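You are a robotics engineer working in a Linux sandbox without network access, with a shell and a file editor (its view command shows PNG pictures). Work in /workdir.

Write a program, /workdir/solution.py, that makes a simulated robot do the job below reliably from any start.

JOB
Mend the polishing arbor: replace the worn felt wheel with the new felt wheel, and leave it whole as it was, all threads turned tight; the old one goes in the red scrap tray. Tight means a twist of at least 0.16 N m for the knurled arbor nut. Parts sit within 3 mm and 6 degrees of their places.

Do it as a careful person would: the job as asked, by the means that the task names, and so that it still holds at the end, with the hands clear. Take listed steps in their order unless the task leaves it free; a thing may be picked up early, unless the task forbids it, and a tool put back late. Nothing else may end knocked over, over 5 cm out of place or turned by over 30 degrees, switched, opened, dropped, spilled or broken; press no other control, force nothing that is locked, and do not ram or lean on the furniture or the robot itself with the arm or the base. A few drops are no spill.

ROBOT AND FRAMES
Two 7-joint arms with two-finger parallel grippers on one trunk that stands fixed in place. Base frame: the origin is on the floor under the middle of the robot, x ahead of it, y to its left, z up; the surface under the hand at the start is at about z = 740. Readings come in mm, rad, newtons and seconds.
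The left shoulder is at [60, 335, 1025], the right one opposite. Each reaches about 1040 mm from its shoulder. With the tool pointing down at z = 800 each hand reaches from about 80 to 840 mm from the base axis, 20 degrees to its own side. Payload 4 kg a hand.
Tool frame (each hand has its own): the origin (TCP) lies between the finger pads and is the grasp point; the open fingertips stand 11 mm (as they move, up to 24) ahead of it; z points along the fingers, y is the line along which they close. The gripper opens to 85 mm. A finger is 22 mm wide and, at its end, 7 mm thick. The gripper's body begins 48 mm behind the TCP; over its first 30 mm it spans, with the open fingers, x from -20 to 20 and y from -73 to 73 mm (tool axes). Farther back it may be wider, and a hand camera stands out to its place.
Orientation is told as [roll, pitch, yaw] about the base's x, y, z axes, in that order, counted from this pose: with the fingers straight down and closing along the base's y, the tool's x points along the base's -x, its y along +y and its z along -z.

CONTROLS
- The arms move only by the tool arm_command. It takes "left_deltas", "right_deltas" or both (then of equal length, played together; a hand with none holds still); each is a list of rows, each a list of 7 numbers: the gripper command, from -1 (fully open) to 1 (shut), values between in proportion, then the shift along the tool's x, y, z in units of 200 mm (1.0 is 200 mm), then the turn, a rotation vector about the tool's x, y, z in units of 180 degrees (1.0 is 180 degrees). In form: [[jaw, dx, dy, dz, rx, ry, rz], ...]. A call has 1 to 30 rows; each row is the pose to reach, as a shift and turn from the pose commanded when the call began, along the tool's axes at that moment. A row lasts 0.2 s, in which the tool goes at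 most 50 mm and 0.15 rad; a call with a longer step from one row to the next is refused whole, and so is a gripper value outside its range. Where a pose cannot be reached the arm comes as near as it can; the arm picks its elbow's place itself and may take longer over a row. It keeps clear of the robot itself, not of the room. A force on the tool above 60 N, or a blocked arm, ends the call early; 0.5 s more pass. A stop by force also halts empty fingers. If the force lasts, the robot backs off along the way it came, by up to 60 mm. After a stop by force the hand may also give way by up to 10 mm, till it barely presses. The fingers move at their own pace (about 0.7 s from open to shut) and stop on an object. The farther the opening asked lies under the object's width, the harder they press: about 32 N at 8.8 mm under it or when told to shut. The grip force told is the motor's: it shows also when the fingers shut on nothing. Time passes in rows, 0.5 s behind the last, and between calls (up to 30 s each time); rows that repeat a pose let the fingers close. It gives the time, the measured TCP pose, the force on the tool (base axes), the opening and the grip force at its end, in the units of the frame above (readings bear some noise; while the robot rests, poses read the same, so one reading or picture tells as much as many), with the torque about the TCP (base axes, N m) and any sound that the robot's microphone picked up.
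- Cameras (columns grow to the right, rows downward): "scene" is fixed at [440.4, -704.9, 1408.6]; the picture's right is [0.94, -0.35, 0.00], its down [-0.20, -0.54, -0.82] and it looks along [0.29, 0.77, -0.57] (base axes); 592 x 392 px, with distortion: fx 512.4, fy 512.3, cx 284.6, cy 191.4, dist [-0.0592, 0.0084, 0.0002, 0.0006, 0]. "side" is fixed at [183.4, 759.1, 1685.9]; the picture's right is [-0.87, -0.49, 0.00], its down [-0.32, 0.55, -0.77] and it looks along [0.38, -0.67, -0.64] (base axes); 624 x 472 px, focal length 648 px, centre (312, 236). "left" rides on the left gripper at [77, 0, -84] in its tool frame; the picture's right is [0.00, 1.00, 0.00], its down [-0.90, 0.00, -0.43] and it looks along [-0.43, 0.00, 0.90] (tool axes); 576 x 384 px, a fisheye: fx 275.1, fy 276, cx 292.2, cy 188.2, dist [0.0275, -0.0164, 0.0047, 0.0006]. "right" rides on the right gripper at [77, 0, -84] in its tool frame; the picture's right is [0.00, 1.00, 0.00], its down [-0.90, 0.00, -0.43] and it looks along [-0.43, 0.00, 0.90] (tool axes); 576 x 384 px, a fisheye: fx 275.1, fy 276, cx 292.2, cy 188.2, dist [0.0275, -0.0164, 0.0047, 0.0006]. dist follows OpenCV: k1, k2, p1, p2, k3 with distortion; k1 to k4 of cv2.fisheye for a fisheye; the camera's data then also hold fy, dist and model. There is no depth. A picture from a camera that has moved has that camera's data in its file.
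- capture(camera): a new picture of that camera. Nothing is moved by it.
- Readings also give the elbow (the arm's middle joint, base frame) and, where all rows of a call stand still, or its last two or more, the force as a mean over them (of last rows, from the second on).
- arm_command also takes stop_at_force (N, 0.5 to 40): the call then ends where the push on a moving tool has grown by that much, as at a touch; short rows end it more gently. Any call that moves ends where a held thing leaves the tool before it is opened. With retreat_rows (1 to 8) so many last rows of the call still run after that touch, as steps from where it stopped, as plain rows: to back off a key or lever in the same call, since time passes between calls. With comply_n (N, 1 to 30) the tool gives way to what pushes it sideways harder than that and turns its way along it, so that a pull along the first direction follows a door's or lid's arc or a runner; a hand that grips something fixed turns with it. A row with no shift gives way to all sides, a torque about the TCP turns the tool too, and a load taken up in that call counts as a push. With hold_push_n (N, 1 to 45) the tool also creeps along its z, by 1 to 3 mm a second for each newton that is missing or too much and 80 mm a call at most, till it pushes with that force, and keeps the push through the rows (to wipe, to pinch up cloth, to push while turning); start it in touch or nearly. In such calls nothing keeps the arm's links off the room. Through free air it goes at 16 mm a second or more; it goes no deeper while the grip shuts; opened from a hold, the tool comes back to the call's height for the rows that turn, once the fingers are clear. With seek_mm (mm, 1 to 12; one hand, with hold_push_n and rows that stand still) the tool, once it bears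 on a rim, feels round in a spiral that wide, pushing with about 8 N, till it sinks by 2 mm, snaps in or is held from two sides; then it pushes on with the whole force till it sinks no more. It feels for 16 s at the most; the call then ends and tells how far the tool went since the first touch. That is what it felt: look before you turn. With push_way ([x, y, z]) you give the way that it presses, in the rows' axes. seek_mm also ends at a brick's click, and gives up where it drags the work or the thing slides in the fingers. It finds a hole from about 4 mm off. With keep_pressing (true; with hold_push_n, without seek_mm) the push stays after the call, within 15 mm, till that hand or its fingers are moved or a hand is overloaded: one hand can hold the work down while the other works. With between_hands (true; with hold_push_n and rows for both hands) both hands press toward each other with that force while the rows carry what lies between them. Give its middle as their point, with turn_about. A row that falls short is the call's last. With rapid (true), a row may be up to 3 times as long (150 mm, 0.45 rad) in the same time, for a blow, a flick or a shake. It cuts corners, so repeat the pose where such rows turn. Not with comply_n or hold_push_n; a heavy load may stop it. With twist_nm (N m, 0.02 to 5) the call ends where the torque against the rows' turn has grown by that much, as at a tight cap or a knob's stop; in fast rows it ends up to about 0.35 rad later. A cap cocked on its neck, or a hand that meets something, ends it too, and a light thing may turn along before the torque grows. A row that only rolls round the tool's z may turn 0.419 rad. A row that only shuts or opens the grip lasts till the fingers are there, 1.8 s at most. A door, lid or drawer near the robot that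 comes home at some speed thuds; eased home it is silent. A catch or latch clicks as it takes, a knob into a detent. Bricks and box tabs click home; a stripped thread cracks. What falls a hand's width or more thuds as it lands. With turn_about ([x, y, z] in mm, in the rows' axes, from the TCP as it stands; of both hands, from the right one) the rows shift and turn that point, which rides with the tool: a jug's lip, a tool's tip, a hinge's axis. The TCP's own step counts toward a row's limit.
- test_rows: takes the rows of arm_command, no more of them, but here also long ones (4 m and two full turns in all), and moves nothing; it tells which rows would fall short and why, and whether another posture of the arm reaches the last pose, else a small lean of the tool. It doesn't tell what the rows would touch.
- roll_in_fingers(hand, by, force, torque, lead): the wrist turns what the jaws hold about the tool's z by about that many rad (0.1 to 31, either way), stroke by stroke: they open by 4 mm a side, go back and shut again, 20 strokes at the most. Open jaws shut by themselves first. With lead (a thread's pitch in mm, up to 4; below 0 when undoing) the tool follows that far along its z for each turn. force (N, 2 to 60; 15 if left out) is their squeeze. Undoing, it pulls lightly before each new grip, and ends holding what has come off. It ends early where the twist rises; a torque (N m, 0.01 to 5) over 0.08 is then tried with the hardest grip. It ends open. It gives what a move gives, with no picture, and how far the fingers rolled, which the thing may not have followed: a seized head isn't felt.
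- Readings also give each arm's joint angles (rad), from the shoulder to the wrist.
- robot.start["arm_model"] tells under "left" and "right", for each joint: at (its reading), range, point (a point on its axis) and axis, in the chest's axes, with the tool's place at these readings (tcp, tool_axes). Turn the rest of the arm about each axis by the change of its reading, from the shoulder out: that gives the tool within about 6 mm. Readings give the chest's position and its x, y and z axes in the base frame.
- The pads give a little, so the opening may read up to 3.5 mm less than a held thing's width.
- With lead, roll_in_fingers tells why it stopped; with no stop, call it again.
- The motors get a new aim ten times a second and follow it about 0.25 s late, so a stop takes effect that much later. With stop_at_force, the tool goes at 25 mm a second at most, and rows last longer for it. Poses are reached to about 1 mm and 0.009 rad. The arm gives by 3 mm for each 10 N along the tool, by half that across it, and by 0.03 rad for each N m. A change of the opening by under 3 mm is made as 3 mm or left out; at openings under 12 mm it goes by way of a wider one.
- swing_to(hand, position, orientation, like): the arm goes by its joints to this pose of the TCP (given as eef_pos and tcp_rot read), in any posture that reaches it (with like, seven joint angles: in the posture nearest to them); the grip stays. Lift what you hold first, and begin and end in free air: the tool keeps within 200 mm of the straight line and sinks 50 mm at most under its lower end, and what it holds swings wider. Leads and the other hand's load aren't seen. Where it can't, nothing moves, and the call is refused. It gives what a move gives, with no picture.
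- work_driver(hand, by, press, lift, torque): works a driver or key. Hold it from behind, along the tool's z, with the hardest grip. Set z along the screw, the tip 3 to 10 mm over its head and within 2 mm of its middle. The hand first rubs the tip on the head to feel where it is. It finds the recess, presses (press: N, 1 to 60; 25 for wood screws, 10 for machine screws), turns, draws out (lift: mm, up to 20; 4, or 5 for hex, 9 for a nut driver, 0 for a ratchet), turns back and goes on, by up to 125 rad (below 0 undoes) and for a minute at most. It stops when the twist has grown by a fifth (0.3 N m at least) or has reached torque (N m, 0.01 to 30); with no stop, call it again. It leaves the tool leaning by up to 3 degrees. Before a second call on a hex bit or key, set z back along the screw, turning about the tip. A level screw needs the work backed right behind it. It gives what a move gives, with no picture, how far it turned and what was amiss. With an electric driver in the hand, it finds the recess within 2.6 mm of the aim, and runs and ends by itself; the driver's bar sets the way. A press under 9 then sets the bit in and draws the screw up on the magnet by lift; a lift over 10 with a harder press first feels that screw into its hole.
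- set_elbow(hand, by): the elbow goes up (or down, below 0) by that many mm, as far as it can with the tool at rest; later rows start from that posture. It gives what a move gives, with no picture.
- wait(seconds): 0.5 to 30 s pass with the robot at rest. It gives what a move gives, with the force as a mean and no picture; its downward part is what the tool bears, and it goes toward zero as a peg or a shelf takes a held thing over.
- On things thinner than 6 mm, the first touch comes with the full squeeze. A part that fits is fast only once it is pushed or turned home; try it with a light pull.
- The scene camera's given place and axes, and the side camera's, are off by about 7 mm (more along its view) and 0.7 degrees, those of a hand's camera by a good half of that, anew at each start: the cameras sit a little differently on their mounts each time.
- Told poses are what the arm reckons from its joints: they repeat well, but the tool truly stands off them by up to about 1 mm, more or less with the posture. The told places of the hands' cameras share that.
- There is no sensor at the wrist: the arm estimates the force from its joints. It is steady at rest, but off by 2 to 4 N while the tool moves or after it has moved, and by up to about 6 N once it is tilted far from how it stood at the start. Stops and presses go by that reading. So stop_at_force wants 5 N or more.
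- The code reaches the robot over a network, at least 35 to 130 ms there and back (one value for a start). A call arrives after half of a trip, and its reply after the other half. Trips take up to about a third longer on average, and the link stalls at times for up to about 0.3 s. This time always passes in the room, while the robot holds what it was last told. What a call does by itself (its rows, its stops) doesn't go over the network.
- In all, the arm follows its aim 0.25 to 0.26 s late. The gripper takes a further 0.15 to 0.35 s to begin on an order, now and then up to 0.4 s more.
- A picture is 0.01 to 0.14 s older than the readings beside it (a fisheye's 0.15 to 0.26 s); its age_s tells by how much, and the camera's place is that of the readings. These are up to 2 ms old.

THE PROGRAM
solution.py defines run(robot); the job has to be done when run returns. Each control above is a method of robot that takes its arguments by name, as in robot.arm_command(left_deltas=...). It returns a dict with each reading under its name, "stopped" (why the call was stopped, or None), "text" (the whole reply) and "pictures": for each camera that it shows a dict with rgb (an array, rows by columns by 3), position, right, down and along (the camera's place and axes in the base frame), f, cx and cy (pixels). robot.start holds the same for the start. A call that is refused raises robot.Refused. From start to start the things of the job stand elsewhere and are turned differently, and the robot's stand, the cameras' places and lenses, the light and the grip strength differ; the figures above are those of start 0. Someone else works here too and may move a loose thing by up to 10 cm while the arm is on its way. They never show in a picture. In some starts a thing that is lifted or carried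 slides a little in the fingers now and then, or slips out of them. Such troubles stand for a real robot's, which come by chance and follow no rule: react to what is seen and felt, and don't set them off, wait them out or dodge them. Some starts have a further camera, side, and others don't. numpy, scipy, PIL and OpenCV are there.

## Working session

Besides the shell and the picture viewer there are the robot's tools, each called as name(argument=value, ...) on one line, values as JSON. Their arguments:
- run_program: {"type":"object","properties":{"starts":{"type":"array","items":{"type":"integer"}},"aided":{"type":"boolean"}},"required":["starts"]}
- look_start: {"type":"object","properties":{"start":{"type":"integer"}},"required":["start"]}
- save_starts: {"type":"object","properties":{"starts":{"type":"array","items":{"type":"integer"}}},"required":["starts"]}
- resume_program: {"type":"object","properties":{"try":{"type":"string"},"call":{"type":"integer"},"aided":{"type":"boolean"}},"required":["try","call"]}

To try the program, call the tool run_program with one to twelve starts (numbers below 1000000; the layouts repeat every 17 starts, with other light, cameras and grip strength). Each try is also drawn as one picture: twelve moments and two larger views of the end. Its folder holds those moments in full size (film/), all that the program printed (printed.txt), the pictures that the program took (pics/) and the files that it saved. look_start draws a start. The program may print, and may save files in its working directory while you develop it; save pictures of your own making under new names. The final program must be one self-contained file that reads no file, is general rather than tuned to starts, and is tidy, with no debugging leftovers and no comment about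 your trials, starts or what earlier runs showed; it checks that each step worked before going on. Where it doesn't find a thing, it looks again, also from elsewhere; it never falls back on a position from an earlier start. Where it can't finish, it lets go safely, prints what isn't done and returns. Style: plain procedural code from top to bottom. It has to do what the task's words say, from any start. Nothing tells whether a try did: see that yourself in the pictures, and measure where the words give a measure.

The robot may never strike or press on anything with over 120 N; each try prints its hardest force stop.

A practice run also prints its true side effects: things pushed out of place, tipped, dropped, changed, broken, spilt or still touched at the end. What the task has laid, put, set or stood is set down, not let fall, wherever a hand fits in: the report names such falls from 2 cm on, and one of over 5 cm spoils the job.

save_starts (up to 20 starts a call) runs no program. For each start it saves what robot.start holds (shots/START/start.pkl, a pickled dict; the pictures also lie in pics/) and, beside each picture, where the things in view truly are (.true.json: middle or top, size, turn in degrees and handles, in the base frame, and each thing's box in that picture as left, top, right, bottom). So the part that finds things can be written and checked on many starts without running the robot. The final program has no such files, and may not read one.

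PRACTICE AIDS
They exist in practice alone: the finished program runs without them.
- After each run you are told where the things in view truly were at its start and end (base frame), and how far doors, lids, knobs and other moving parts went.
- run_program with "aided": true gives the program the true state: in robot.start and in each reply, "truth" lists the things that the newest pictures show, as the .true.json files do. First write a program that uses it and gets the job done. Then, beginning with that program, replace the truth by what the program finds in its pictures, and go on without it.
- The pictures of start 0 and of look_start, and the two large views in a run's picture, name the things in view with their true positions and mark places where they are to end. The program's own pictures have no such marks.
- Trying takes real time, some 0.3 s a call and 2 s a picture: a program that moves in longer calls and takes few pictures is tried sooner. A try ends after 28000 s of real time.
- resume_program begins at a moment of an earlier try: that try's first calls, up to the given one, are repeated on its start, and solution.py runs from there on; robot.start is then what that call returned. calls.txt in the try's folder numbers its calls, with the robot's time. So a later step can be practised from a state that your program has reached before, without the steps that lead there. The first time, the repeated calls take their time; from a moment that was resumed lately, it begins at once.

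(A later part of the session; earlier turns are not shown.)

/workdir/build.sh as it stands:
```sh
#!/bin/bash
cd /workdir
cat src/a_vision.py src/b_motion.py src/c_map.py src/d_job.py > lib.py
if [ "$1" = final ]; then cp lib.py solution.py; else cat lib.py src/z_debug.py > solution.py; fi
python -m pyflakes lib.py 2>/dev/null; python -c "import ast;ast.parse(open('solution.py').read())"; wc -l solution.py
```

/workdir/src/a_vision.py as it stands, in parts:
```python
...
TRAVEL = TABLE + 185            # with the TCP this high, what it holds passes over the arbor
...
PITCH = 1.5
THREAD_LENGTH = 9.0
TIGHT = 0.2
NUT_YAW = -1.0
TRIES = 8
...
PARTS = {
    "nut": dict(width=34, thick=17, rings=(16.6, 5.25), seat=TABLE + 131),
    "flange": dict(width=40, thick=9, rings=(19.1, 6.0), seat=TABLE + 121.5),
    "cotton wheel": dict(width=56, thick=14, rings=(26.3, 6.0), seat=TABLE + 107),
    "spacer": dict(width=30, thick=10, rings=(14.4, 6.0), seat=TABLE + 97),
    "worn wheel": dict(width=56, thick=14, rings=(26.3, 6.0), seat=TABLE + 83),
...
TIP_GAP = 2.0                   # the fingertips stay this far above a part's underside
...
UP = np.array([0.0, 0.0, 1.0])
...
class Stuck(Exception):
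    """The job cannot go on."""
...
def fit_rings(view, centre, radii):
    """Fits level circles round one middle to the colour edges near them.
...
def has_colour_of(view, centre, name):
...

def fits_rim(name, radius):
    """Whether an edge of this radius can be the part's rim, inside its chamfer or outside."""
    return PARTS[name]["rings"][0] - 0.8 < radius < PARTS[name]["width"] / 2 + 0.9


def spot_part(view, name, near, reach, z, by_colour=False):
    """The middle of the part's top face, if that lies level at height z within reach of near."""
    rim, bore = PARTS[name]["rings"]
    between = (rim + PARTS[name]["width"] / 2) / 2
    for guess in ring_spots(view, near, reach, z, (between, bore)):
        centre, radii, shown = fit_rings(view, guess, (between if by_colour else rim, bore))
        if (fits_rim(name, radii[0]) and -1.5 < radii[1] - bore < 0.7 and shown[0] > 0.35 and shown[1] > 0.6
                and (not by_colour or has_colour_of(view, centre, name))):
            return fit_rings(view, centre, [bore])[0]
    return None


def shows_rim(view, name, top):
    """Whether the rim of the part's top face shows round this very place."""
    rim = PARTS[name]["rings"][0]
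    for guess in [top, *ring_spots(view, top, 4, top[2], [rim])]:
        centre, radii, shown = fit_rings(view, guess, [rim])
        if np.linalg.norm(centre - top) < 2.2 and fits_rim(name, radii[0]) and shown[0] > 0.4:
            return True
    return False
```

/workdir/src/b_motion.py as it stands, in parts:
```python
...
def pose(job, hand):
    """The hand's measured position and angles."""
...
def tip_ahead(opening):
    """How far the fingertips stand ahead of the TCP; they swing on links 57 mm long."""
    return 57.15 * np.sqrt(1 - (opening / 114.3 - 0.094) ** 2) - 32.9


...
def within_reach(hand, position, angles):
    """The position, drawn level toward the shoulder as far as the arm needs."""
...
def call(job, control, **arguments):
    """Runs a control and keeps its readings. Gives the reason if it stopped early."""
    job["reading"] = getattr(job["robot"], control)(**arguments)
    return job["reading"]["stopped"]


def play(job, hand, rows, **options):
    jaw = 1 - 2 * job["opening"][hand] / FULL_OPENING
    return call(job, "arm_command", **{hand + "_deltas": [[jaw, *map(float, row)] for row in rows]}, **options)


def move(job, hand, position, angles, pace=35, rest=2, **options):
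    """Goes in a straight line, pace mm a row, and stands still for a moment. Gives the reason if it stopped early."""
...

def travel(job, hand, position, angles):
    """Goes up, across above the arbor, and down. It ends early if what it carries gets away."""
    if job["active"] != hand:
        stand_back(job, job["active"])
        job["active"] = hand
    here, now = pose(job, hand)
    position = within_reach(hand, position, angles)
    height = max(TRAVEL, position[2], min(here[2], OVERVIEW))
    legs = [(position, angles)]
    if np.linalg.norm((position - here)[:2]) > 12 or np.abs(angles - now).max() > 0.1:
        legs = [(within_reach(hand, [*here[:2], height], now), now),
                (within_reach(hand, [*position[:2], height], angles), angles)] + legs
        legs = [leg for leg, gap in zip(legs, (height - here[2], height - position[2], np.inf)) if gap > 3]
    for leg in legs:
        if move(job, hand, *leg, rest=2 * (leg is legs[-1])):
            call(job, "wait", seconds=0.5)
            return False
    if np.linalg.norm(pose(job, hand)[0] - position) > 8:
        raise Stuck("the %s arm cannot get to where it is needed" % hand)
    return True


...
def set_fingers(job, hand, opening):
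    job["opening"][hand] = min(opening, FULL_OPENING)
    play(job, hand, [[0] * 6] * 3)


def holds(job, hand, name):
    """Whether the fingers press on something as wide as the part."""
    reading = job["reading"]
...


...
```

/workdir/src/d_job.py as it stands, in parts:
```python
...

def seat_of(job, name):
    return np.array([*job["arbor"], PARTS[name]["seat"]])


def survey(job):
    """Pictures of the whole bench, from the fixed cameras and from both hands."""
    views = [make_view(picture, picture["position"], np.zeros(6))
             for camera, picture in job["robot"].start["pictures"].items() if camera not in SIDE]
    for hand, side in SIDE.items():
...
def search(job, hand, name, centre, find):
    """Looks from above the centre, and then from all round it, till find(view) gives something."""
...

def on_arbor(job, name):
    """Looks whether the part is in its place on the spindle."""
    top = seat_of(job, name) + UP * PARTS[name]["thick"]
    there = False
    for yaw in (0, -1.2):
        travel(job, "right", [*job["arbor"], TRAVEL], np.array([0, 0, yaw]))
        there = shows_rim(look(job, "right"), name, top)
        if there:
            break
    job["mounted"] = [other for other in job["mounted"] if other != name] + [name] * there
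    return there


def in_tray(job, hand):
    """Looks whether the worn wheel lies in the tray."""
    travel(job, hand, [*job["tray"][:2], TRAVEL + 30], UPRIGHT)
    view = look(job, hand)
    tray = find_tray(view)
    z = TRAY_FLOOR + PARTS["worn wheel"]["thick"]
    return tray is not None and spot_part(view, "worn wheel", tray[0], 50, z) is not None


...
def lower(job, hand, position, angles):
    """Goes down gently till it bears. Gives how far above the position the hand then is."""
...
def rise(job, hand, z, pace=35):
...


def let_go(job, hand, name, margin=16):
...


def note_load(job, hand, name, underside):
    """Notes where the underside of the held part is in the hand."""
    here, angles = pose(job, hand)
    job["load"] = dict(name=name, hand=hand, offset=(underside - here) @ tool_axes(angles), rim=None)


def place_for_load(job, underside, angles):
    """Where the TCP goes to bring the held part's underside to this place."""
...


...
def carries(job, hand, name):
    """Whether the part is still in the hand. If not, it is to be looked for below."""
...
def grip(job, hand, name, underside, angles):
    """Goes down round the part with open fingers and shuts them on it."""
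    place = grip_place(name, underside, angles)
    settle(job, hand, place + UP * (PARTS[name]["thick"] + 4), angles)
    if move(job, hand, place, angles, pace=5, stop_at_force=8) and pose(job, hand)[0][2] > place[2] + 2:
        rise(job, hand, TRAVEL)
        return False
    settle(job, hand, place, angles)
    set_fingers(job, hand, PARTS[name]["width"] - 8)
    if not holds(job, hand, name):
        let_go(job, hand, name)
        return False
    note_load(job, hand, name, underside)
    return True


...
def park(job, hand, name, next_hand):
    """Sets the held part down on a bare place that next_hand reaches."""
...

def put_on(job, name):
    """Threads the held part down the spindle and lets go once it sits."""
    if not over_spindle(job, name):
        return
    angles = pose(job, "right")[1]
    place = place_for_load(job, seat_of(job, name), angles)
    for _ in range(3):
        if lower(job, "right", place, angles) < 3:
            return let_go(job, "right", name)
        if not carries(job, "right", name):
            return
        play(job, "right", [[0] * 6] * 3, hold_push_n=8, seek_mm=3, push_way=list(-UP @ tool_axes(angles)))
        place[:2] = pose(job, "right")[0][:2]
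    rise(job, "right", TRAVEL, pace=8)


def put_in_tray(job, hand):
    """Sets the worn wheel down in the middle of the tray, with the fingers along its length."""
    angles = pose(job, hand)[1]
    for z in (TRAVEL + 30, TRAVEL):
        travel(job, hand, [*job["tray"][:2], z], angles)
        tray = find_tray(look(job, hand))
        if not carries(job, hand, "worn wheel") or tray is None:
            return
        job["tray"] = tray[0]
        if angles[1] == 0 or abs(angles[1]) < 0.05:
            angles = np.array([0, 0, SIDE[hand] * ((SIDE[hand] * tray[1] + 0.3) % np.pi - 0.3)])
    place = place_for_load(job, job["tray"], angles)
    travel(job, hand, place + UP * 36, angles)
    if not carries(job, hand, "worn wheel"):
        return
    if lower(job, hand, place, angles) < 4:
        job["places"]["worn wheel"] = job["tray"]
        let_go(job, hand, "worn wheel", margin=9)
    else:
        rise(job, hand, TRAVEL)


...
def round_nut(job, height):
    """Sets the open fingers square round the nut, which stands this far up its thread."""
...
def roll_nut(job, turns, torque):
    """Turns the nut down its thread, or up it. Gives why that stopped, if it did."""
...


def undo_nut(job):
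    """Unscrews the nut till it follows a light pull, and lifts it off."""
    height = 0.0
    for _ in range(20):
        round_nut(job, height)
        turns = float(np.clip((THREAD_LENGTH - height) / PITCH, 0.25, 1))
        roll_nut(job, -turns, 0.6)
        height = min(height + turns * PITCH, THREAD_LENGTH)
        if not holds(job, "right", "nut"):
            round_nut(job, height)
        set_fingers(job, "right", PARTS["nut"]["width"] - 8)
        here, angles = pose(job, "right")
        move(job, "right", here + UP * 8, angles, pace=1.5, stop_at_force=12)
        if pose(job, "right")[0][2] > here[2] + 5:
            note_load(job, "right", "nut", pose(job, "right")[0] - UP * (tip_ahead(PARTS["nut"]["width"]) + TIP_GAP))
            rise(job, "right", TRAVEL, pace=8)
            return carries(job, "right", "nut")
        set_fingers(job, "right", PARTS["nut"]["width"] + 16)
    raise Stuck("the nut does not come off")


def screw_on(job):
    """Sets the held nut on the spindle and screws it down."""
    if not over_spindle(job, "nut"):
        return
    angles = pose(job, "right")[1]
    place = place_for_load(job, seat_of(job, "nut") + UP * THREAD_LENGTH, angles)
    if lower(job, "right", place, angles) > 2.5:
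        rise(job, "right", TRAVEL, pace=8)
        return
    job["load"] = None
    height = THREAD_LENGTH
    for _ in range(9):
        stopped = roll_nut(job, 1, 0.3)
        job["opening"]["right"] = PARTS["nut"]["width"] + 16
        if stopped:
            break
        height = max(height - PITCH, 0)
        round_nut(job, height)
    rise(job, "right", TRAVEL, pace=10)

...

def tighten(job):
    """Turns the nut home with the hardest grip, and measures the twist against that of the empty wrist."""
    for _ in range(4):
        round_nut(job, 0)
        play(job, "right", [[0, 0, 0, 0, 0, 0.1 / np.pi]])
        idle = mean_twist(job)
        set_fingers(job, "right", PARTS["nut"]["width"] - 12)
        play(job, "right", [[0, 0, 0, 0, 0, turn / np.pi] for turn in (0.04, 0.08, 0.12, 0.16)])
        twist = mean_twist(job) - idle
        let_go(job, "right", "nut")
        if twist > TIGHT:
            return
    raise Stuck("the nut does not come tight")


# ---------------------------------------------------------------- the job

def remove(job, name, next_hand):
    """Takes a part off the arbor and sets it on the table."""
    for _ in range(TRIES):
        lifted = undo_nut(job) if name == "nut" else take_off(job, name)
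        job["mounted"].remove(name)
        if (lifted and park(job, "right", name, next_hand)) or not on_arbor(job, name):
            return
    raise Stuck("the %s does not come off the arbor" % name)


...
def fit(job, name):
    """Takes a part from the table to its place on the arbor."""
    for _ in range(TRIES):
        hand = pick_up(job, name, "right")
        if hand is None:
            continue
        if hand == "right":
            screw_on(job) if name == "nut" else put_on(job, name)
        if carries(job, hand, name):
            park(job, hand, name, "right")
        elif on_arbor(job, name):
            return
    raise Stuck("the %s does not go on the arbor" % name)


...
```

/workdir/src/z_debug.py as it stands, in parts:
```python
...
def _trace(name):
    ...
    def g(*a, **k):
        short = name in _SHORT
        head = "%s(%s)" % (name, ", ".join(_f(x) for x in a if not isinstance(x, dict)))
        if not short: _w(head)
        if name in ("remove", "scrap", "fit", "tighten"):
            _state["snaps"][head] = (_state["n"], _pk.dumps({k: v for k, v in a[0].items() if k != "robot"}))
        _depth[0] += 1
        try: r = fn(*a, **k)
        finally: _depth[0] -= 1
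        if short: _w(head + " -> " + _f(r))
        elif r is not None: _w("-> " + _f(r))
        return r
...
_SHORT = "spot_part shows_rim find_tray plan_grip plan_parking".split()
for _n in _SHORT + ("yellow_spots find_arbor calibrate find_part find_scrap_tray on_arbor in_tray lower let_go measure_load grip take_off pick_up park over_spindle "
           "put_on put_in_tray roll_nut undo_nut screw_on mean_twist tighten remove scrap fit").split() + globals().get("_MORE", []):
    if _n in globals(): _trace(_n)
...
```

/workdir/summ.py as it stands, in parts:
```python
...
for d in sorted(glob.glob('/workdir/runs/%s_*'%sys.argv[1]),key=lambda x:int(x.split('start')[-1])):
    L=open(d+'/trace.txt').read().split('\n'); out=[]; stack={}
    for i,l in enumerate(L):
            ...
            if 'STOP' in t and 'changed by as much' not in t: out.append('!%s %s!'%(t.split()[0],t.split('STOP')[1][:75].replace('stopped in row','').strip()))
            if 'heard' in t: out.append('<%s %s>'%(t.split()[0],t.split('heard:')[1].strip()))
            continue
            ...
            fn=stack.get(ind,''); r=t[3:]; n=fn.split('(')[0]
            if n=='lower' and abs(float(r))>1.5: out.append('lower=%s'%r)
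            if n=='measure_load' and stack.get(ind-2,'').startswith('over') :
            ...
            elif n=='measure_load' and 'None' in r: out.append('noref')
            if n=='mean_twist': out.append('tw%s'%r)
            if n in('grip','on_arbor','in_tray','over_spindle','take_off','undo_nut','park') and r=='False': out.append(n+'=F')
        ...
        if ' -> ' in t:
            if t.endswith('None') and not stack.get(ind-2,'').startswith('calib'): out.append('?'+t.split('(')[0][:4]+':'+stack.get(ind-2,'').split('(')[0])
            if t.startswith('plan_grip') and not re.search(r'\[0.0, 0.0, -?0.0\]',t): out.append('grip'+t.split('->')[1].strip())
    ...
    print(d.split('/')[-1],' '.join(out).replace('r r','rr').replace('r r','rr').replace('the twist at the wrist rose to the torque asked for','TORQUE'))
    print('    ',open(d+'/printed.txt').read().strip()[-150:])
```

```bash
cd /workdir; python - <<'EOF'
s=open('src/a_vision.py').read()
s=s[:s.index('\n\ndef shows_rim(')]
old=s[s.index('        if (fits_rim(name, radii[0]) and -1.5'):]
s=s.replace(old,'''        if (rim - 0.8 < radii[0] < PARTS[name]["width"] / 2 + 0.9 and -1.5 < radii[1] - bore < 0.7
                and shown.min() > 0.35 and shown.sum() > 1.2 and (not by_colour or has_colour_of(view, centre, name))):
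            return fit_rings(view, centre, [bore])[0] if shown[1] > 0.85 else centre
    return None
''')
old=s[s.index('def fits_rim('):s.index('def spot_part(')]
s=s.replace(old,'')
s=s.replace('TIGHT = 0.2\n','TWIST = 0.32                    # aimed at: twice what counts as tight, as the reading is rough\n')
open('src/a_vision.py','w').write(s)

s=open('src/b_motion.py').read()
old=s[s.index('    legs = [(position, angles)]\n'):s.index('    if np.linalg.norm(pose(job, hand)[0] - position) > 8:')]
new='''    legs = []
    if np.abs(angles - now).max() > 0.1:
        legs = [(here, now), (here, now * UP), (position, angles * UP), (position, angles)]
    elif np.linalg.norm((position - here)[:2]) > 12:
        legs = [(here, now), (position, angles)]
    legs = [(within_reach(hand, [*place[:2], height], turn), turn) for place, turn in legs] + [(position, angles)]
    for leg, following in zip(legs, legs[1:] + [None]):
        if following and (is_near(leg, following) or is_near(leg, pose(job, hand))):
            continue
        if move(job, hand, *leg, rest=0 if following else 2):
            call(job, "wait", seconds=0.5)
            return False
'''
s=s.replace(old,new)
s=s.replace('def travel(','''def is_near(one, other):
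    return np.linalg.norm(one[0] - other[0]) < 4 and np.abs(one[1] - other[1]).max() < 0.05


def travel(''')
s=s.replace('"""Goes up, across above the arbor, and down. It ends early if what it carries gets away."""','"""Goes up, across above the arbor, and down; it turns only upright. It ends early if what it carries gets away."""')
open('src/b_motion.py','w').write(s)

s=open('src/d_job.py').read()
s=s.replace('''def seat_of(job, name):
    return np.array([*job["arbor"], PARTS[name]["seat"]])
''','''def seat_of(job, name):
    return np.array([*job["arbor"], PARTS[name]["seat"]])


def rest_of(job, name):
    """Where the part's underside comes to rest when it is slipped on the spindle."""
    return seat_of(job, name) + UP * THREAD_LENGTH * (name == "nut")
''')
old=s[s.index('def on_arbor('):s.index('def in_tray(')]
s=s.replace(old,'')
s=s.replace('''def note_load(''','''def feel_height(job, name):
    """Feels, with a fingertip either side of the spindle, how far the part stands above its seat (-4: it isn't there)."""
    job["opening"]["right"] = 18
    angles = pose(job, "right")[1] * UP
    place = seat_of(job, name) + UP * (PARTS[name]["thick"] + tip_ahead(18))
    travel(job, "right", [*job["arbor"], TRAVEL], angles)
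    height = lower(job, "right", place, angles)
    rise(job, "right", TRAVEL)
    return height


def note_load(''')
s=s.replace('PARTS[name]["width"] - 8','PARTS[name]["width"] - 10').replace('PARTS["nut"]["width"] - 8','PARTS["nut"]["width"] - 10')
s=s.replace('place = place_for_load(job, seat_of(job, name), angles)\n    for _ in range(3):','place = place_for_load(job, rest_of(job, name), angles)\n    for _ in range(3):')
s=s.replace('''    angles = pose(job, hand)[1]
    for z in (TRAVEL + 30, TRAVEL):''','''    angles = pose(job, hand)[1]
    if abs(angles[1]) > 0.05:
        return
    for z in (TRAVEL + 30, TRAVEL):''')
s=s.replace('''        if angles[1] == 0 or abs(angles[1]) < 0.05:
            angles = np.array''','''        angles = np.array''')
old=s[s.index('def undo_nut('):s.index('# ---------------------------------------------------------------- the job')]
new='''def undo_nut(job):
    """Unscrews the nut till it follows a light pull, and lifts it off."""
    height = 0.0
    for _ in range(20):
        if not holds(job, "right", "nut"):
            round_nut(job, height)
        set_fingers(job, "right", PARTS["nut"]["width"] - 10)
        here, angles = pose(job, "right")
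        move(job, "right", here + UP * 8, angles, pace=1.5, stop_at_force=12)
        if pose(job, "right")[0][2] > here[2] + 5:
            note_load(job, "right", "nut", pose(job, "right")[0] - UP * (tip_ahead(PARTS["nut"]["width"]) + TIP_GAP))
            rise(job, "right", TRAVEL, pace=8)
            return carries(job, "right", "nut")
        set_fingers(job, "right", PARTS["nut"]["width"] + 16)
        turns = float(np.clip((THREAD_LENGTH - height) / PITCH, 0.25, 1))
        roll_nut(job, -turns, 0.6)
        height = min(height + turns * PITCH, THREAD_LENGTH)
    raise Stuck("the nut does not come off")


def screw_down(job):
    """Runs the nut down its thread till it bears on the flange."""
    height = THREAD_LENGTH
    for _ in range(3):
        for _ in range(8):
            round_nut(job, height)
            if roll_nut(job, 1, TWIST):
                break
            height = max(height - PITCH, 0)
        rise(job, "right", TRAVEL, pace=10)
        height = feel_height(job, "nut")
        if abs(height) < 2.5:
            return
    raise Stuck("the nut does not run down its thread")


def twist_on(job):
    """Turns the wrist a little the tightening way. Gives the twist against that."""
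    play(job, "right", [[0, 0, 0, 0, 0, 0.015 / np.pi]])
    return job["reading"]["right_torque"][2]


def tighten(job):
    """Turns the nut on with the hardest grip till the twist is well above that of the empty wrist."""
    for _ in range(3):
        round_nut(job, 0)
        play(job, "right", [[0, 0, 0, 0, 0, 0.1 / np.pi]])
        idle = np.mean([twist_on(job) for _ in range(6)])
        set_fingers(job, "right", PARTS["nut"]["width"] - 12)
        twists = [0.0]
        while len(twists) < 50 and min(twists[-2:]) < TWIST:
            twists.append(twist_on(job) - idle)
        let_go(job, "right", "nut")
        if min(twists[-2:]) >= TWIST:
            return
        round_nut(job, 0)
        roll_nut(job, 0.5, TWIST)
    raise Stuck("the nut does not come tight")


'''
s=s.replace(old,new)
s=s.replace('''        job["mounted"].remove(name)
        if (lifted and park(job, "right", name, next_hand)) or not on_arbor(job, name):
            return
''','''        if (lifted and park(job, "right", name, next_hand)) or feel_height(job, name) < -2.5:
            job["mounted"].remove(name)
            return
''')
s=s.replace('''            screw_on(job) if name == "nut" else put_on(job, name)
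''','''            put_on(job, name)
''')
s=s.replace('''        elif on_arbor(job, name):
            return
''','''        elif abs(seat_of(job, name)[2] + feel_height(job, name) - rest_of(job, name)[2]) < 2.5:
            job["mounted"].append(name)
            return
''')
s=s.replace('''    tighten(job)
    job["to do"].pop(0)''','''    screw_down(job)
    tighten(job)
    job["to do"].pop(0)''')
open('src/d_job.py','w').write(s)
s=open('src/z_debug.py').read()
s=s.replace('on_arbor in_tray','feel_height in_tray').replace('screw_on mean_twist','screw_down').replace('"fit", "tighten")','"fit", "screw_down", "tighten")')
open('src/z_debug.py','w').write(s)
s=open('summ.py').read()
s=s.replace("if n=='mean_twist': out.append('tw%s'%r)","if n=='feel_height': out.append('h%s'%r)")
s=s.replace("if n=='lower' and abs(float(r))>1.5:","if n=='lower' and abs(float(r))>1.5 and not stack.get(ind-2,'').startswith('feel'):")
s=s.replace("if t.endswith('None') and not","if t.endswith('None') and ind>0 and not")
s=s.replace("            if 'heard' in t:","            if stack.get(0,'').startswith('tighten') and ' g0.' not in t: tw.append(re.search(r'Tz(\\S+)',t).group(1))\n            elif stack.get(0,'').startswith('tighten') and not tw: idle.append(float(re.search(r'Tz(\\S+)',t).group(1)))\n            if 'heard' in t:")
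s=s.replace("out=[]; stack={}","out=[]; stack={}; tw=[]; idle=[0]")
s=s.replace("    print('    ',open","    print('     twist n=%d'%len(tw),[round(float(x)-sum(idle[-6:])/6,2) for x in tw[-4:]],open")
open('summ.py','w').write(s)
EOF
./build.sh
```

```text
1011 solution.py
```

run_program(starts=[0,3,8,9,10,11,12,13,14,15,16,7], aided=true)

```text
start 0: the program ran to its end; ended at 1000 s after 406 calls; force stops 0; side effects: none; picture: runs/012_start0/film.png
truly, at the start (base frame, mm): sisal wheel middle [700.0, -100.0, 806.0], turned -90.0 degrees; new felt wheel middle [775.0, -41.0, 747.0], turned 0.0 degrees; cotton wheel middle [700.0, -100.0, 854.0], turned -90.0 degrees; arbor flange middle [700.0, -100.0, 865.0], turned -90.0 degrees; knurled arbor nut middle [700.0, -100.0, 879.0], turned -90.0 degrees; worn felt wheel middle [700.0, -100.0, 830.0], turned -90.0 degrees; red scrap tray top [740.0, 150.0, 744.0], turned -90.0 degrees; steel test ball middle [566.0, 155.0, 752.0], turned -116.0 degrees; odds tin middle [566.0, 155.0, 749.0], turned -116.0 degrees; scrap tray middle [740.0, 150.0, 755.0], turned -90.0 degrees
truly, at the end (base frame, mm): sisal wheel middle [700.0, -100.0, 806.0], turned -90.0 degrees; arbor spacer middle [700.0, -100.0, 818.0], turned -90.0 degrees; new felt wheel middle [700.0, -100.0, 830.0], turned 0.0 degrees; arbor spacer middle [700.0, -100.0, 842.0], turned -89.0 degrees; cotton wheel middle [700.0, -100.0, 854.0], turned -95.0 degrees; arbor flange middle [700.0, -100.0, 865.0], turned -89.0 degrees; knurled arbor nut middle [700.0, -100.0, 879.0], turned -15.0 degrees; worn felt wheel middle [740.0, 148.0, 751.0], turned 1.0 degrees; red scrap tray top [740.0, 150.0, 744.0],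 turned -90.0 degrees; steel test ball middle [566.0, 155.0, 752.0], turned -116.0 degrees; odds tin middle [566.0, 155.0, 749.0], turned -116.0 degrees
The arbor is mended and the worn wheel is in the scrap tray.

start 3: the program ran to its end; ended at 764 s after 348 calls; force stops 18, the hardest at 75 N; side effects: none; picture: runs/012_start3/film.png
truly, at the start (base frame, mm): sisal wheel middle [700.0, -100.0, 806.0], turned -90.0 degrees; new felt wheel middle [786.0, -7.0, 747.0], turned -69.0 degrees; cotton wheel middle [700.0, -100.0, 854.0], turned -90.0 degrees; arbor flange middle [700.0, -100.0, 865.0], turned -90.0 degrees; knurled arbor nut middle [700.0, -100.0, 879.0], turned -90.0 degrees; worn felt wheel middle [700.0, -100.0, 830.0], turned -90.0 degrees; red scrap tray top [740.0, 150.0, 744.0], turned -90.0 degrees
truly, at the end (base frame, mm): sisal wheel middle [700.0, -100.0, 806.0], turned -94.0 degrees; arbor spacer middle [700.0, -100.0, 818.0], turned -104.0 degrees; new felt wheel middle [700.0, -100.0, 830.0], turned -126.0 degrees; arbor spacer middle [666.0, -48.0, 755.0], turned -29.0 degrees; cotton wheel middle [694.0, -250.0, 747.0], turned -90.0 degrees; arbor flange middle [582.0, -170.0, 744.0], turned -90.0 degrees; knurled arbor nut middle [581.0, -41.0, 748.0], turned -12.0 degrees; worn felt wheel middle [742.0, 149.0, 751.0], turned 0.0 degrees; red scrap tray top [740.0, 150.0, 744.0], turned -90.0 degrees; steel test ball middle [599.0, 316.0, 752.0], turned -120.0 degrees; odds tin middle [599.0, 316.0, 749.0], turned -120.0 degrees
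Stopped: the spacer does not go on the arbor. Not done: fit the spacer; fit the cotton wheel; fit the flange; fit the nut; tighten the nut.

start 8: the program ran to its end; ended at 983 s after 378 calls; force stops 0; side effects: none; picture: runs/012_start8/film.png
truly, at the start (base frame, mm): sisal wheel middle [700.0, -150.0, 806.0], turned -90.0 degrees; new felt wheel middle [573.0, -196.0, 747.0], turned 67.0 degrees; cotton wheel middle [700.0, -150.0, 854.0], turned -90.0 degrees; arbor flange middle [700.0, -150.0, 865.0], turned -90.0 degrees; knurled arbor nut middle [700.0, -150.0, 879.0], turned -90.0 degrees; worn felt wheel middle [700.0, -150.0, 830.0], turned -90.0 degrees; red scrap tray top [740.0, 100.0, 744.0], turned -90.0 degrees; steel test ball middle [581.0, 252.0, 752.0], turned -78.0 degrees; odds tin middle [581.0, 252.0, 749.0], turned -78.0 degrees
truly, at the end (base frame, mm): sisal wheel middle [700.0, -150.0, 806.0], turned -90.0 degrees; arbor spacer middle [700.0, -150.0, 818.0], turned -90.0 degrees; new felt wheel middle [700.0, -150.0, 830.0], turned 68.0 degrees; arbor spacer middle [700.0, -150.0, 842.0], turned -104.0 degrees; cotton wheel middle [700.0, -150.0, 854.0], turned -97.0 degrees; arbor flange middle [700.0, -150.0, 865.0], turned -90.0 degrees; knurled arbor nut middle [700.0, -150.0, 879.0], turned -13.0 degrees; worn felt wheel middle [741.0, 99.0, 751.0], turned 7.0 degrees; red scrap tray top [740.0, 100.0, 744.0], turned -90.0 degrees; steel test ball middle [581.0, 252.0, 752.0], turned -78.0 degrees; odds tin middle [581.0, 252.0, 749.0], turned -78.0 degrees
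The arbor is mended and the worn wheel is in the scrap tray.

start 9: the program ran to its end; ended at 970 s after 372 calls; force stops 0; side effects: none; picture: runs/012_start9/film.png
truly, at the start (base frame, mm): sisal wheel middle [650.0, -100.0, 806.0], turned -90.0 degrees; new felt wheel middle [523.0, -76.0, 747.0], turned -158.0 degrees; cotton wheel middle [650.0, -100.0, 854.0], turned -90.0 degrees; arbor flange middle [650.0, -100.0, 865.0], turned -90.0 degrees; knurled arbor nut middle [650.0, -100.0, 879.0], turned -90.0 degrees; worn felt wheel middle [650.0, -100.0, 830.0], turned -90.0 degrees; red scrap tray top [690.0, 150.0, 744.0], turned -90.0 degrees
truly, at the end (base frame, mm): sisal wheel middle [650.0, -100.0, 806.0], turned -90.0 degrees; arbor spacer middle [650.0, -100.0, 818.0], turned -90.0 degrees; new felt wheel middle [650.0, -100.0, 830.0], turned -158.0 degrees; arbor spacer middle [650.0, -100.0, 842.0], turned -90.0 degrees; cotton wheel middle [650.0, -100.0, 854.0], turned -90.0 degrees; arbor flange middle [650.0, -100.0, 865.0], turned -86.0 degrees; knurled arbor nut middle [650.0, -100.0, 879.0], turned -2.0 degrees; worn felt wheel middle [691.0, 146.0, 751.0], turned 8.0 degrees; red scrap tray top [690.0, 150.0, 744.0], turned -90.0 degrees; steel test ball middle [524.0, 260.0, 752.0], turned -76.0 degrees; odds tin middle [524.0, 260.0, 749.0], turned -76.0 degrees
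The arbor is mended and the worn wheel is in the scrap tray.

start 10: the program ran to its end; ended at 932 s after 358 calls; force stops 0; side effects: none; picture: runs/012_start10/film.png
truly, at the start (base frame, mm): sisal wheel middle [700.0, -100.0, 806.0], turned -90.0 degrees; new felt wheel middle [642.0, -220.0, 747.0], turned -133.0 degrees; cotton wheel middle [700.0, -100.0, 854.0], turned -90.0 degrees; arbor flange middle [700.0, -100.0, 865.0], turned -90.0 degrees; knurled arbor nut middle [700.0, -100.0, 879.0], turned -90.0 degrees; worn felt wheel middle [700.0, -100.0, 830.0], turned -90.0 degrees; red scrap tray top [740.0, 150.0, 744.0], turned -90.0 degrees; steel test ball middle [580.0, 291.0, 752.0], turned -63.0 degrees; odds tin middle [580.0, 291.0, 749.0], turned -63.0 degrees
truly, at the end (base frame, mm): sisal wheel middle [700.0, -100.0, 806.0], turned -90.0 degrees; arbor spacer middle [700.0, -100.0, 818.0], turned -90.0 degrees; new felt wheel middle [700.0, -100.0, 830.0], turned -132.0 degrees; arbor spacer middle [700.0, -100.0, 842.0], turned -90.0 degrees; cotton wheel middle [700.0, -100.0, 854.0], turned -90.0 degrees; arbor flange middle [700.0, -100.0, 865.0], turned -90.0 degrees; knurled arbor nut middle [700.0, -100.0, 879.0], turned -13.0 degrees; worn felt wheel middle [741.0, 147.0, 751.0], turned 0.0 degrees; red scrap tray top [740.0, 150.0, 744.0], turned -90.0 degrees; steel test ball middle [580.0, 291.0, 752.0], turned -63.0 degrees; odds tin middle [580.0, 291.0, 749.0], turned -63.0 degrees
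The arbor is mended and the worn wheel is in the scrap tray.

start 11: the program ran to its end; ended at 958 s after 368 calls; force stops 0; side effects: none; picture: runs/012_start11/film.png
truly, at the start (base frame, mm): sisal wheel middle [700.0, -150.0, 806.0], turned -90.0 degrees; new felt wheel middle [697.0, -273.0, 747.0], turned -60.0 degrees; cotton wheel middle [700.0, -150.0, 854.0], turned -90.0 degrees; arbor flange middle [700.0, -150.0, 865.0], turned -90.0 degrees; knurled arbor nut middle [700.0, -150.0, 879.0], turned -90.0 degrees; worn felt wheel middle [700.0, -150.0, 830.0], turned -90.0 degrees; red scrap tray top [740.0, 100.0, 744.0], turned -90.0 degrees
truly, at the end (base frame, mm): sisal wheel middle [700.0, -150.0, 806.0], turned -90.0 degrees; arbor spacer middle [700.0, -150.0, 818.0], turned -90.0 degrees; new felt wheel middle [700.0, -150.0, 830.0], turned -60.0 degrees; arbor spacer middle [700.0, -150.0, 842.0], turned -76.0 degrees; cotton wheel middle [700.0, -150.0, 854.0], turned -90.0 degrees; arbor flange middle [700.0, -150.0, 865.0], turned -91.0 degrees; knurled arbor nut middle [700.0, -150.0, 879.0], turned -13.0 degrees; worn felt wheel middle [742.0, 99.0, 751.0], turned -6.0 degrees; red scrap tray top [740.0, 100.0, 744.0], turned -90.0 degrees; steel test ball middle [686.0, 261.0, 752.0], turned -117.0 degrees
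The arbor is mended and the worn wheel is in the scrap tray.

start 12: the program ran to its end; ended at 795 s after 375 calls; force stops 0; side effects: none; picture: runs/012_start12/film.png
truly, at the start (base frame, mm): sisal wheel middle [650.0, -100.0, 806.0], turned -90.0 degrees; new felt wheel middle [699.0, -232.0, 747.0], turned 46.0 degrees; cotton wheel middle [650.0, -100.0, 854.0], turned -90.0 degrees; arbor flange middle [650.0, -100.0, 865.0], turned -90.0 degrees; knurled arbor nut middle [650.0, -100.0, 879.0], turned -90.0 degrees; worn felt wheel middle [650.0, -100.0, 830.0], turned -90.0 degrees; red scrap tray top [690.0, 150.0, 744.0], turned -90.0 degrees; steel test ball middle [535.0, 274.0, 752.0], turned -62.0 degrees; odds tin middle [535.0, 274.0, 749.0], turned -62.0 degrees; scrap tray middle [690.0, 150.0, 755.0], turned -90.0 degrees
truly, at the end (base frame, mm): sisal wheel middle [650.0, -100.0, 806.0], turned -90.0 degrees; arbor spacer middle [650.0, -100.0, 818.0], turned -90.0 degrees; new felt wheel middle [650.0, -100.0, 830.0], turned 47.0 degrees; arbor spacer middle [650.0, -100.0, 842.0], turned -90.0 degrees; cotton wheel middle [650.0, -100.0, 854.0], turned -90.0 degrees; arbor flange middle [650.0, -100.0, 865.0], turned -91.0 degrees; knurled arbor nut middle [521.0, -129.0, 748.0], turned 28.0 degrees; worn felt wheel middle [689.0, 146.0, 751.0], turned 95.0 degrees; red scrap tray top [690.0, 150.0, 744.0], turned -90.0 degrees; steel test ball middle [535.0, 274.0, 752.0], turned -62.0 degrees; odds tin middle [535.0, 274.0, 749.0], turned -62.0 degrees
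Stopped: the nut does not go on the arbor. Not done: fit the nut; tighten the nut.

start 13: the program ran to its end; ended at 752 s after 351 calls; force stops 0; side effects: none; picture: runs/012_start13/film.png
truly, at the start (base frame, mm): sisal wheel middle [650.0, 0.0, 806.0], turned -90.0 degrees; new felt wheel middle [511.0, -136.0, 747.0], turned -137.0 degrees; cotton wheel middle [650.0, 0.0, 854.0], turned -90.0 degrees; arbor flange middle [650.0, 0.0, 865.0], turned -90.0 degrees; knurled arbor nut middle [650.0, 0.0, 879.0], turned -90.0 degrees; worn felt wheel middle [650.0, 0.0, 830.0], turned -90.0 degrees; red scrap tray top [690.0, 250.0, 744.0], turned -90.0 degrees
truly, at the end (base frame, mm): sisal wheel middle [650.0, 0.0, 806.0], turned -90.0 degrees; arbor spacer middle [650.0, 0.0, 818.0], turned -90.0 degrees; new felt wheel middle [650.0, 0.0, 830.0], turned -136.0 degrees; arbor spacer middle [650.0, 0.0, 842.0], turned -105.0 degrees; cotton wheel middle [650.0, 0.0, 854.0], turned -90.0 degrees; arbor flange middle [650.0, 0.0, 865.0], turned -90.0 degrees; knurled arbor nut middle [449.0, 8.0, 748.0], turned -166.0 degrees; worn felt wheel middle [690.0, 246.0, 751.0], turned -6.0 degrees; red scrap tray top [690.0, 250.0, 744.0], turned -90.0 degrees
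Stopped: the nut does not go on the arbor. Not done: fit the nut; tighten the nut.

start 14: the program ran to its end; ended at 955 s after 395 calls; force stops 0; side effects: none; picture: runs/012_start14/film.png
truly, at the start (base frame, mm): sisal wheel middle [600.0, -50.0, 806.0], turned -90.0 degrees; new felt wheel middle [615.0, -284.0, 747.0], turned -68.0 degrees; cotton wheel middle [600.0, -50.0, 854.0], turned -90.0 degrees; arbor flange middle [600.0, -50.0, 865.0], turned -90.0 degrees; knurled arbor nut middle [600.0, -50.0, 879.0], turned -90.0 degrees; worn felt wheel middle [600.0, -50.0, 830.0], turned -90.0 degrees; red scrap tray top [640.0, 200.0, 744.0], turned -90.0 degrees; scrap tray middle [640.0, 200.0, 755.0], turned -90.0 degrees
truly, at the end (base frame, mm): sisal wheel middle [600.0, -50.0, 806.0], turned -90.0 degrees; arbor spacer middle [600.0, -50.0, 818.0], turned -90.0 degrees; new felt wheel middle [600.0, -50.0, 830.0], turned -69.0 degrees; arbor spacer middle [600.0, -50.0, 842.0], turned -90.0 degrees; cotton wheel middle [600.0, -50.0, 854.0], turned -90.0 degrees; arbor flange middle [600.0, -50.0, 865.0], turned -90.0 degrees; knurled arbor nut middle [600.0, -50.0, 879.0], turned -13.0 degrees; worn felt wheel middle [640.0, 197.0, 751.0], turned 0.0 degrees; red scrap tray top [640.0, 200.0, 744.0], turned -90.0 degrees; steel test ball middle [680.0, 341.0, 752.0], turned -83.0 degrees; odds tin middle [680.0, 341.0, 749.0], turned -83.0 degrees; scrap tray middle [640.0, 200.0, 755.0], turned -90.0 degrees
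The arbor is mended and the worn wheel is in the scrap tray.

start 15: the program ran to its end; ended at 947 s after 379 calls; force stops 0; side effects: none; picture: runs/012_start15/film.png
truly, at the start (base frame, mm): sisal wheel middle [700.0, -50.0, 806.0], turned -90.0 degrees; new felt wheel middle [678.0, -196.0, 747.0], turned 62.0 degrees; cotton wheel middle [700.0, -50.0, 854.0], turned -90.0 degrees; arbor flange middle [700.0, -50.0, 865.0], turned -90.0 degrees; knurled arbor nut middle [700.0, -50.0, 879.0], turned -90.0 degrees; worn felt wheel middle [700.0, -50.0, 830.0], turned -90.0 degrees; red scrap tray top [740.0, 200.0, 744.0], turned -90.0 degrees
truly, at the end (base frame, mm): sisal wheel middle [700.0, -50.0, 806.0], turned -90.0 degrees; arbor spacer middle [700.0, -50.0, 818.0], turned -90.0 degrees; new felt wheel middle [700.0, -50.0, 830.0], turned 45.0 degrees; arbor spacer middle [700.0, -50.0, 842.0], turned -104.0 degrees; cotton wheel middle [700.0, -50.0, 854.0], turned -90.0 degrees; arbor flange middle [700.0, -50.0, 865.0], turned -96.0 degrees; knurled arbor nut middle [700.0, -50.0, 879.0], turned -6.0 degrees; worn felt wheel middle [739.0, 197.0, 751.0], turned 0.0 degrees; red scrap tray top [740.0, 200.0, 744.0], turned -90.0 degrees
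The arbor is mended and the worn wheel is in the scrap tray.

start 16: the program ran to its end; ended at 920 s after 369 calls; force stops 0; side effects: none; picture: runs/012_start16/film.png
truly, at the start (base frame, mm): sisal wheel middle [550.0, -100.0, 806.0], turned -90.0 degrees; new felt wheel middle [462.0, -287.0, 747.0], turned 137.0 degrees; cotton wheel middle [550.0, -100.0, 854.0], turned -90.0 degrees; arbor flange middle [550.0, -100.0, 865.0], turned -90.0 degrees; knurled arbor nut middle [550.0, -100.0, 879.0], turned -90.0 degrees; worn felt wheel middle [550.0, -100.0, 830.0], turned -90.0 degrees; red scrap tray top [590.0, 150.0, 744.0], turned -90.0 degrees; steel test ball middle [542.0, 269.0, 752.0], turned -81.0 degrees; scrap tray middle [590.0, 150.0, 755.0], turned -90.0 degrees; odds tin middle [542.0, 269.0, 749.0], turned -81.0 degrees; leaflet middle [773.0, -202.0, 873.0], turned -91.0 degrees
truly, at the end (base frame, mm): sisal wheel middle [550.0, -100.0, 806.0], turned -90.0 degrees; arbor spacer middle [550.0, -100.0, 818.0], turned -90.0 degrees; new felt wheel middle [550.0, -100.0, 830.0], turned 137.0 degrees; arbor spacer middle [550.0, -100.0, 842.0], turned -90.0 degrees; cotton wheel middle [550.0, -100.0, 854.0], turned -90.0 degrees; arbor flange middle [550.0, -100.0, 865.0], turned -91.0 degrees; knurled arbor nut middle [550.0, -100.0, 879.0], turned -14.0 degrees; worn felt wheel middle [590.0, 146.0, 751.0], turned 0.0 degrees; red scrap tray top [590.0, 150.0, 744.0], turned -90.0 degrees; steel test ball middle [542.0, 269.0, 752.0], turned -81.0 degrees; odds tin middle [542.0, 269.0, 749.0], turned -81.0 degrees; scrap tray middle [590.0, 150.0, 755.0], turned -90.0 degrees
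The arbor is mended and the worn wheel is in the scrap tray.

start 7: the program ran to its end; ended at 932 s after 364 calls; force stops 0; side effects: none; picture: runs/012_start7/film.png
truly, at the start (base frame, mm): sisal wheel middle [700.0, -100.0, 806.0], turned -90.0 degrees; new felt wheel middle [600.0, -270.0, 747.0], turned 0.0 degrees; cotton wheel middle [700.0, -100.0, 854.0], turned -90.0 degrees; arbor flange middle [700.0, -100.0, 865.0], turned -90.0 degrees; knurled arbor nut middle [700.0, -100.0, 879.0], turned -90.0 degrees; worn felt wheel middle [700.0, -100.0, 830.0], turned -90.0 degrees; red scrap tray top [740.0, 150.0, 744.0], turned -90.0 degrees; scrap tray middle [740.0, 150.0, 755.0], turned -90.0 degrees
truly, at the end (base frame, mm): sisal wheel middle [700.0, -100.0, 806.0], turned -90.0 degrees; arbor spacer middle [700.0, -100.0, 818.0], turned -90.0 degrees; new felt wheel middle [700.0, -100.0, 830.0], turned 0.0 degrees; arbor spacer middle [700.0, -100.0, 842.0], turned -90.0 degrees; cotton wheel middle [700.0, -100.0, 854.0], turned -90.0 degrees; arbor flange middle [700.0, -100.0, 865.0], turned -90.0 degrees; knurled arbor nut middle [700.0, -100.0, 879.0], turned -15.0 degrees; worn felt wheel middle [741.0, 145.0, 751.0], turned 1.0 degrees; red scrap tray top [740.0, 150.0, 744.0], turned -90.0 degrees
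The arbor is mended and the worn wheel is in the scrap tray.
```

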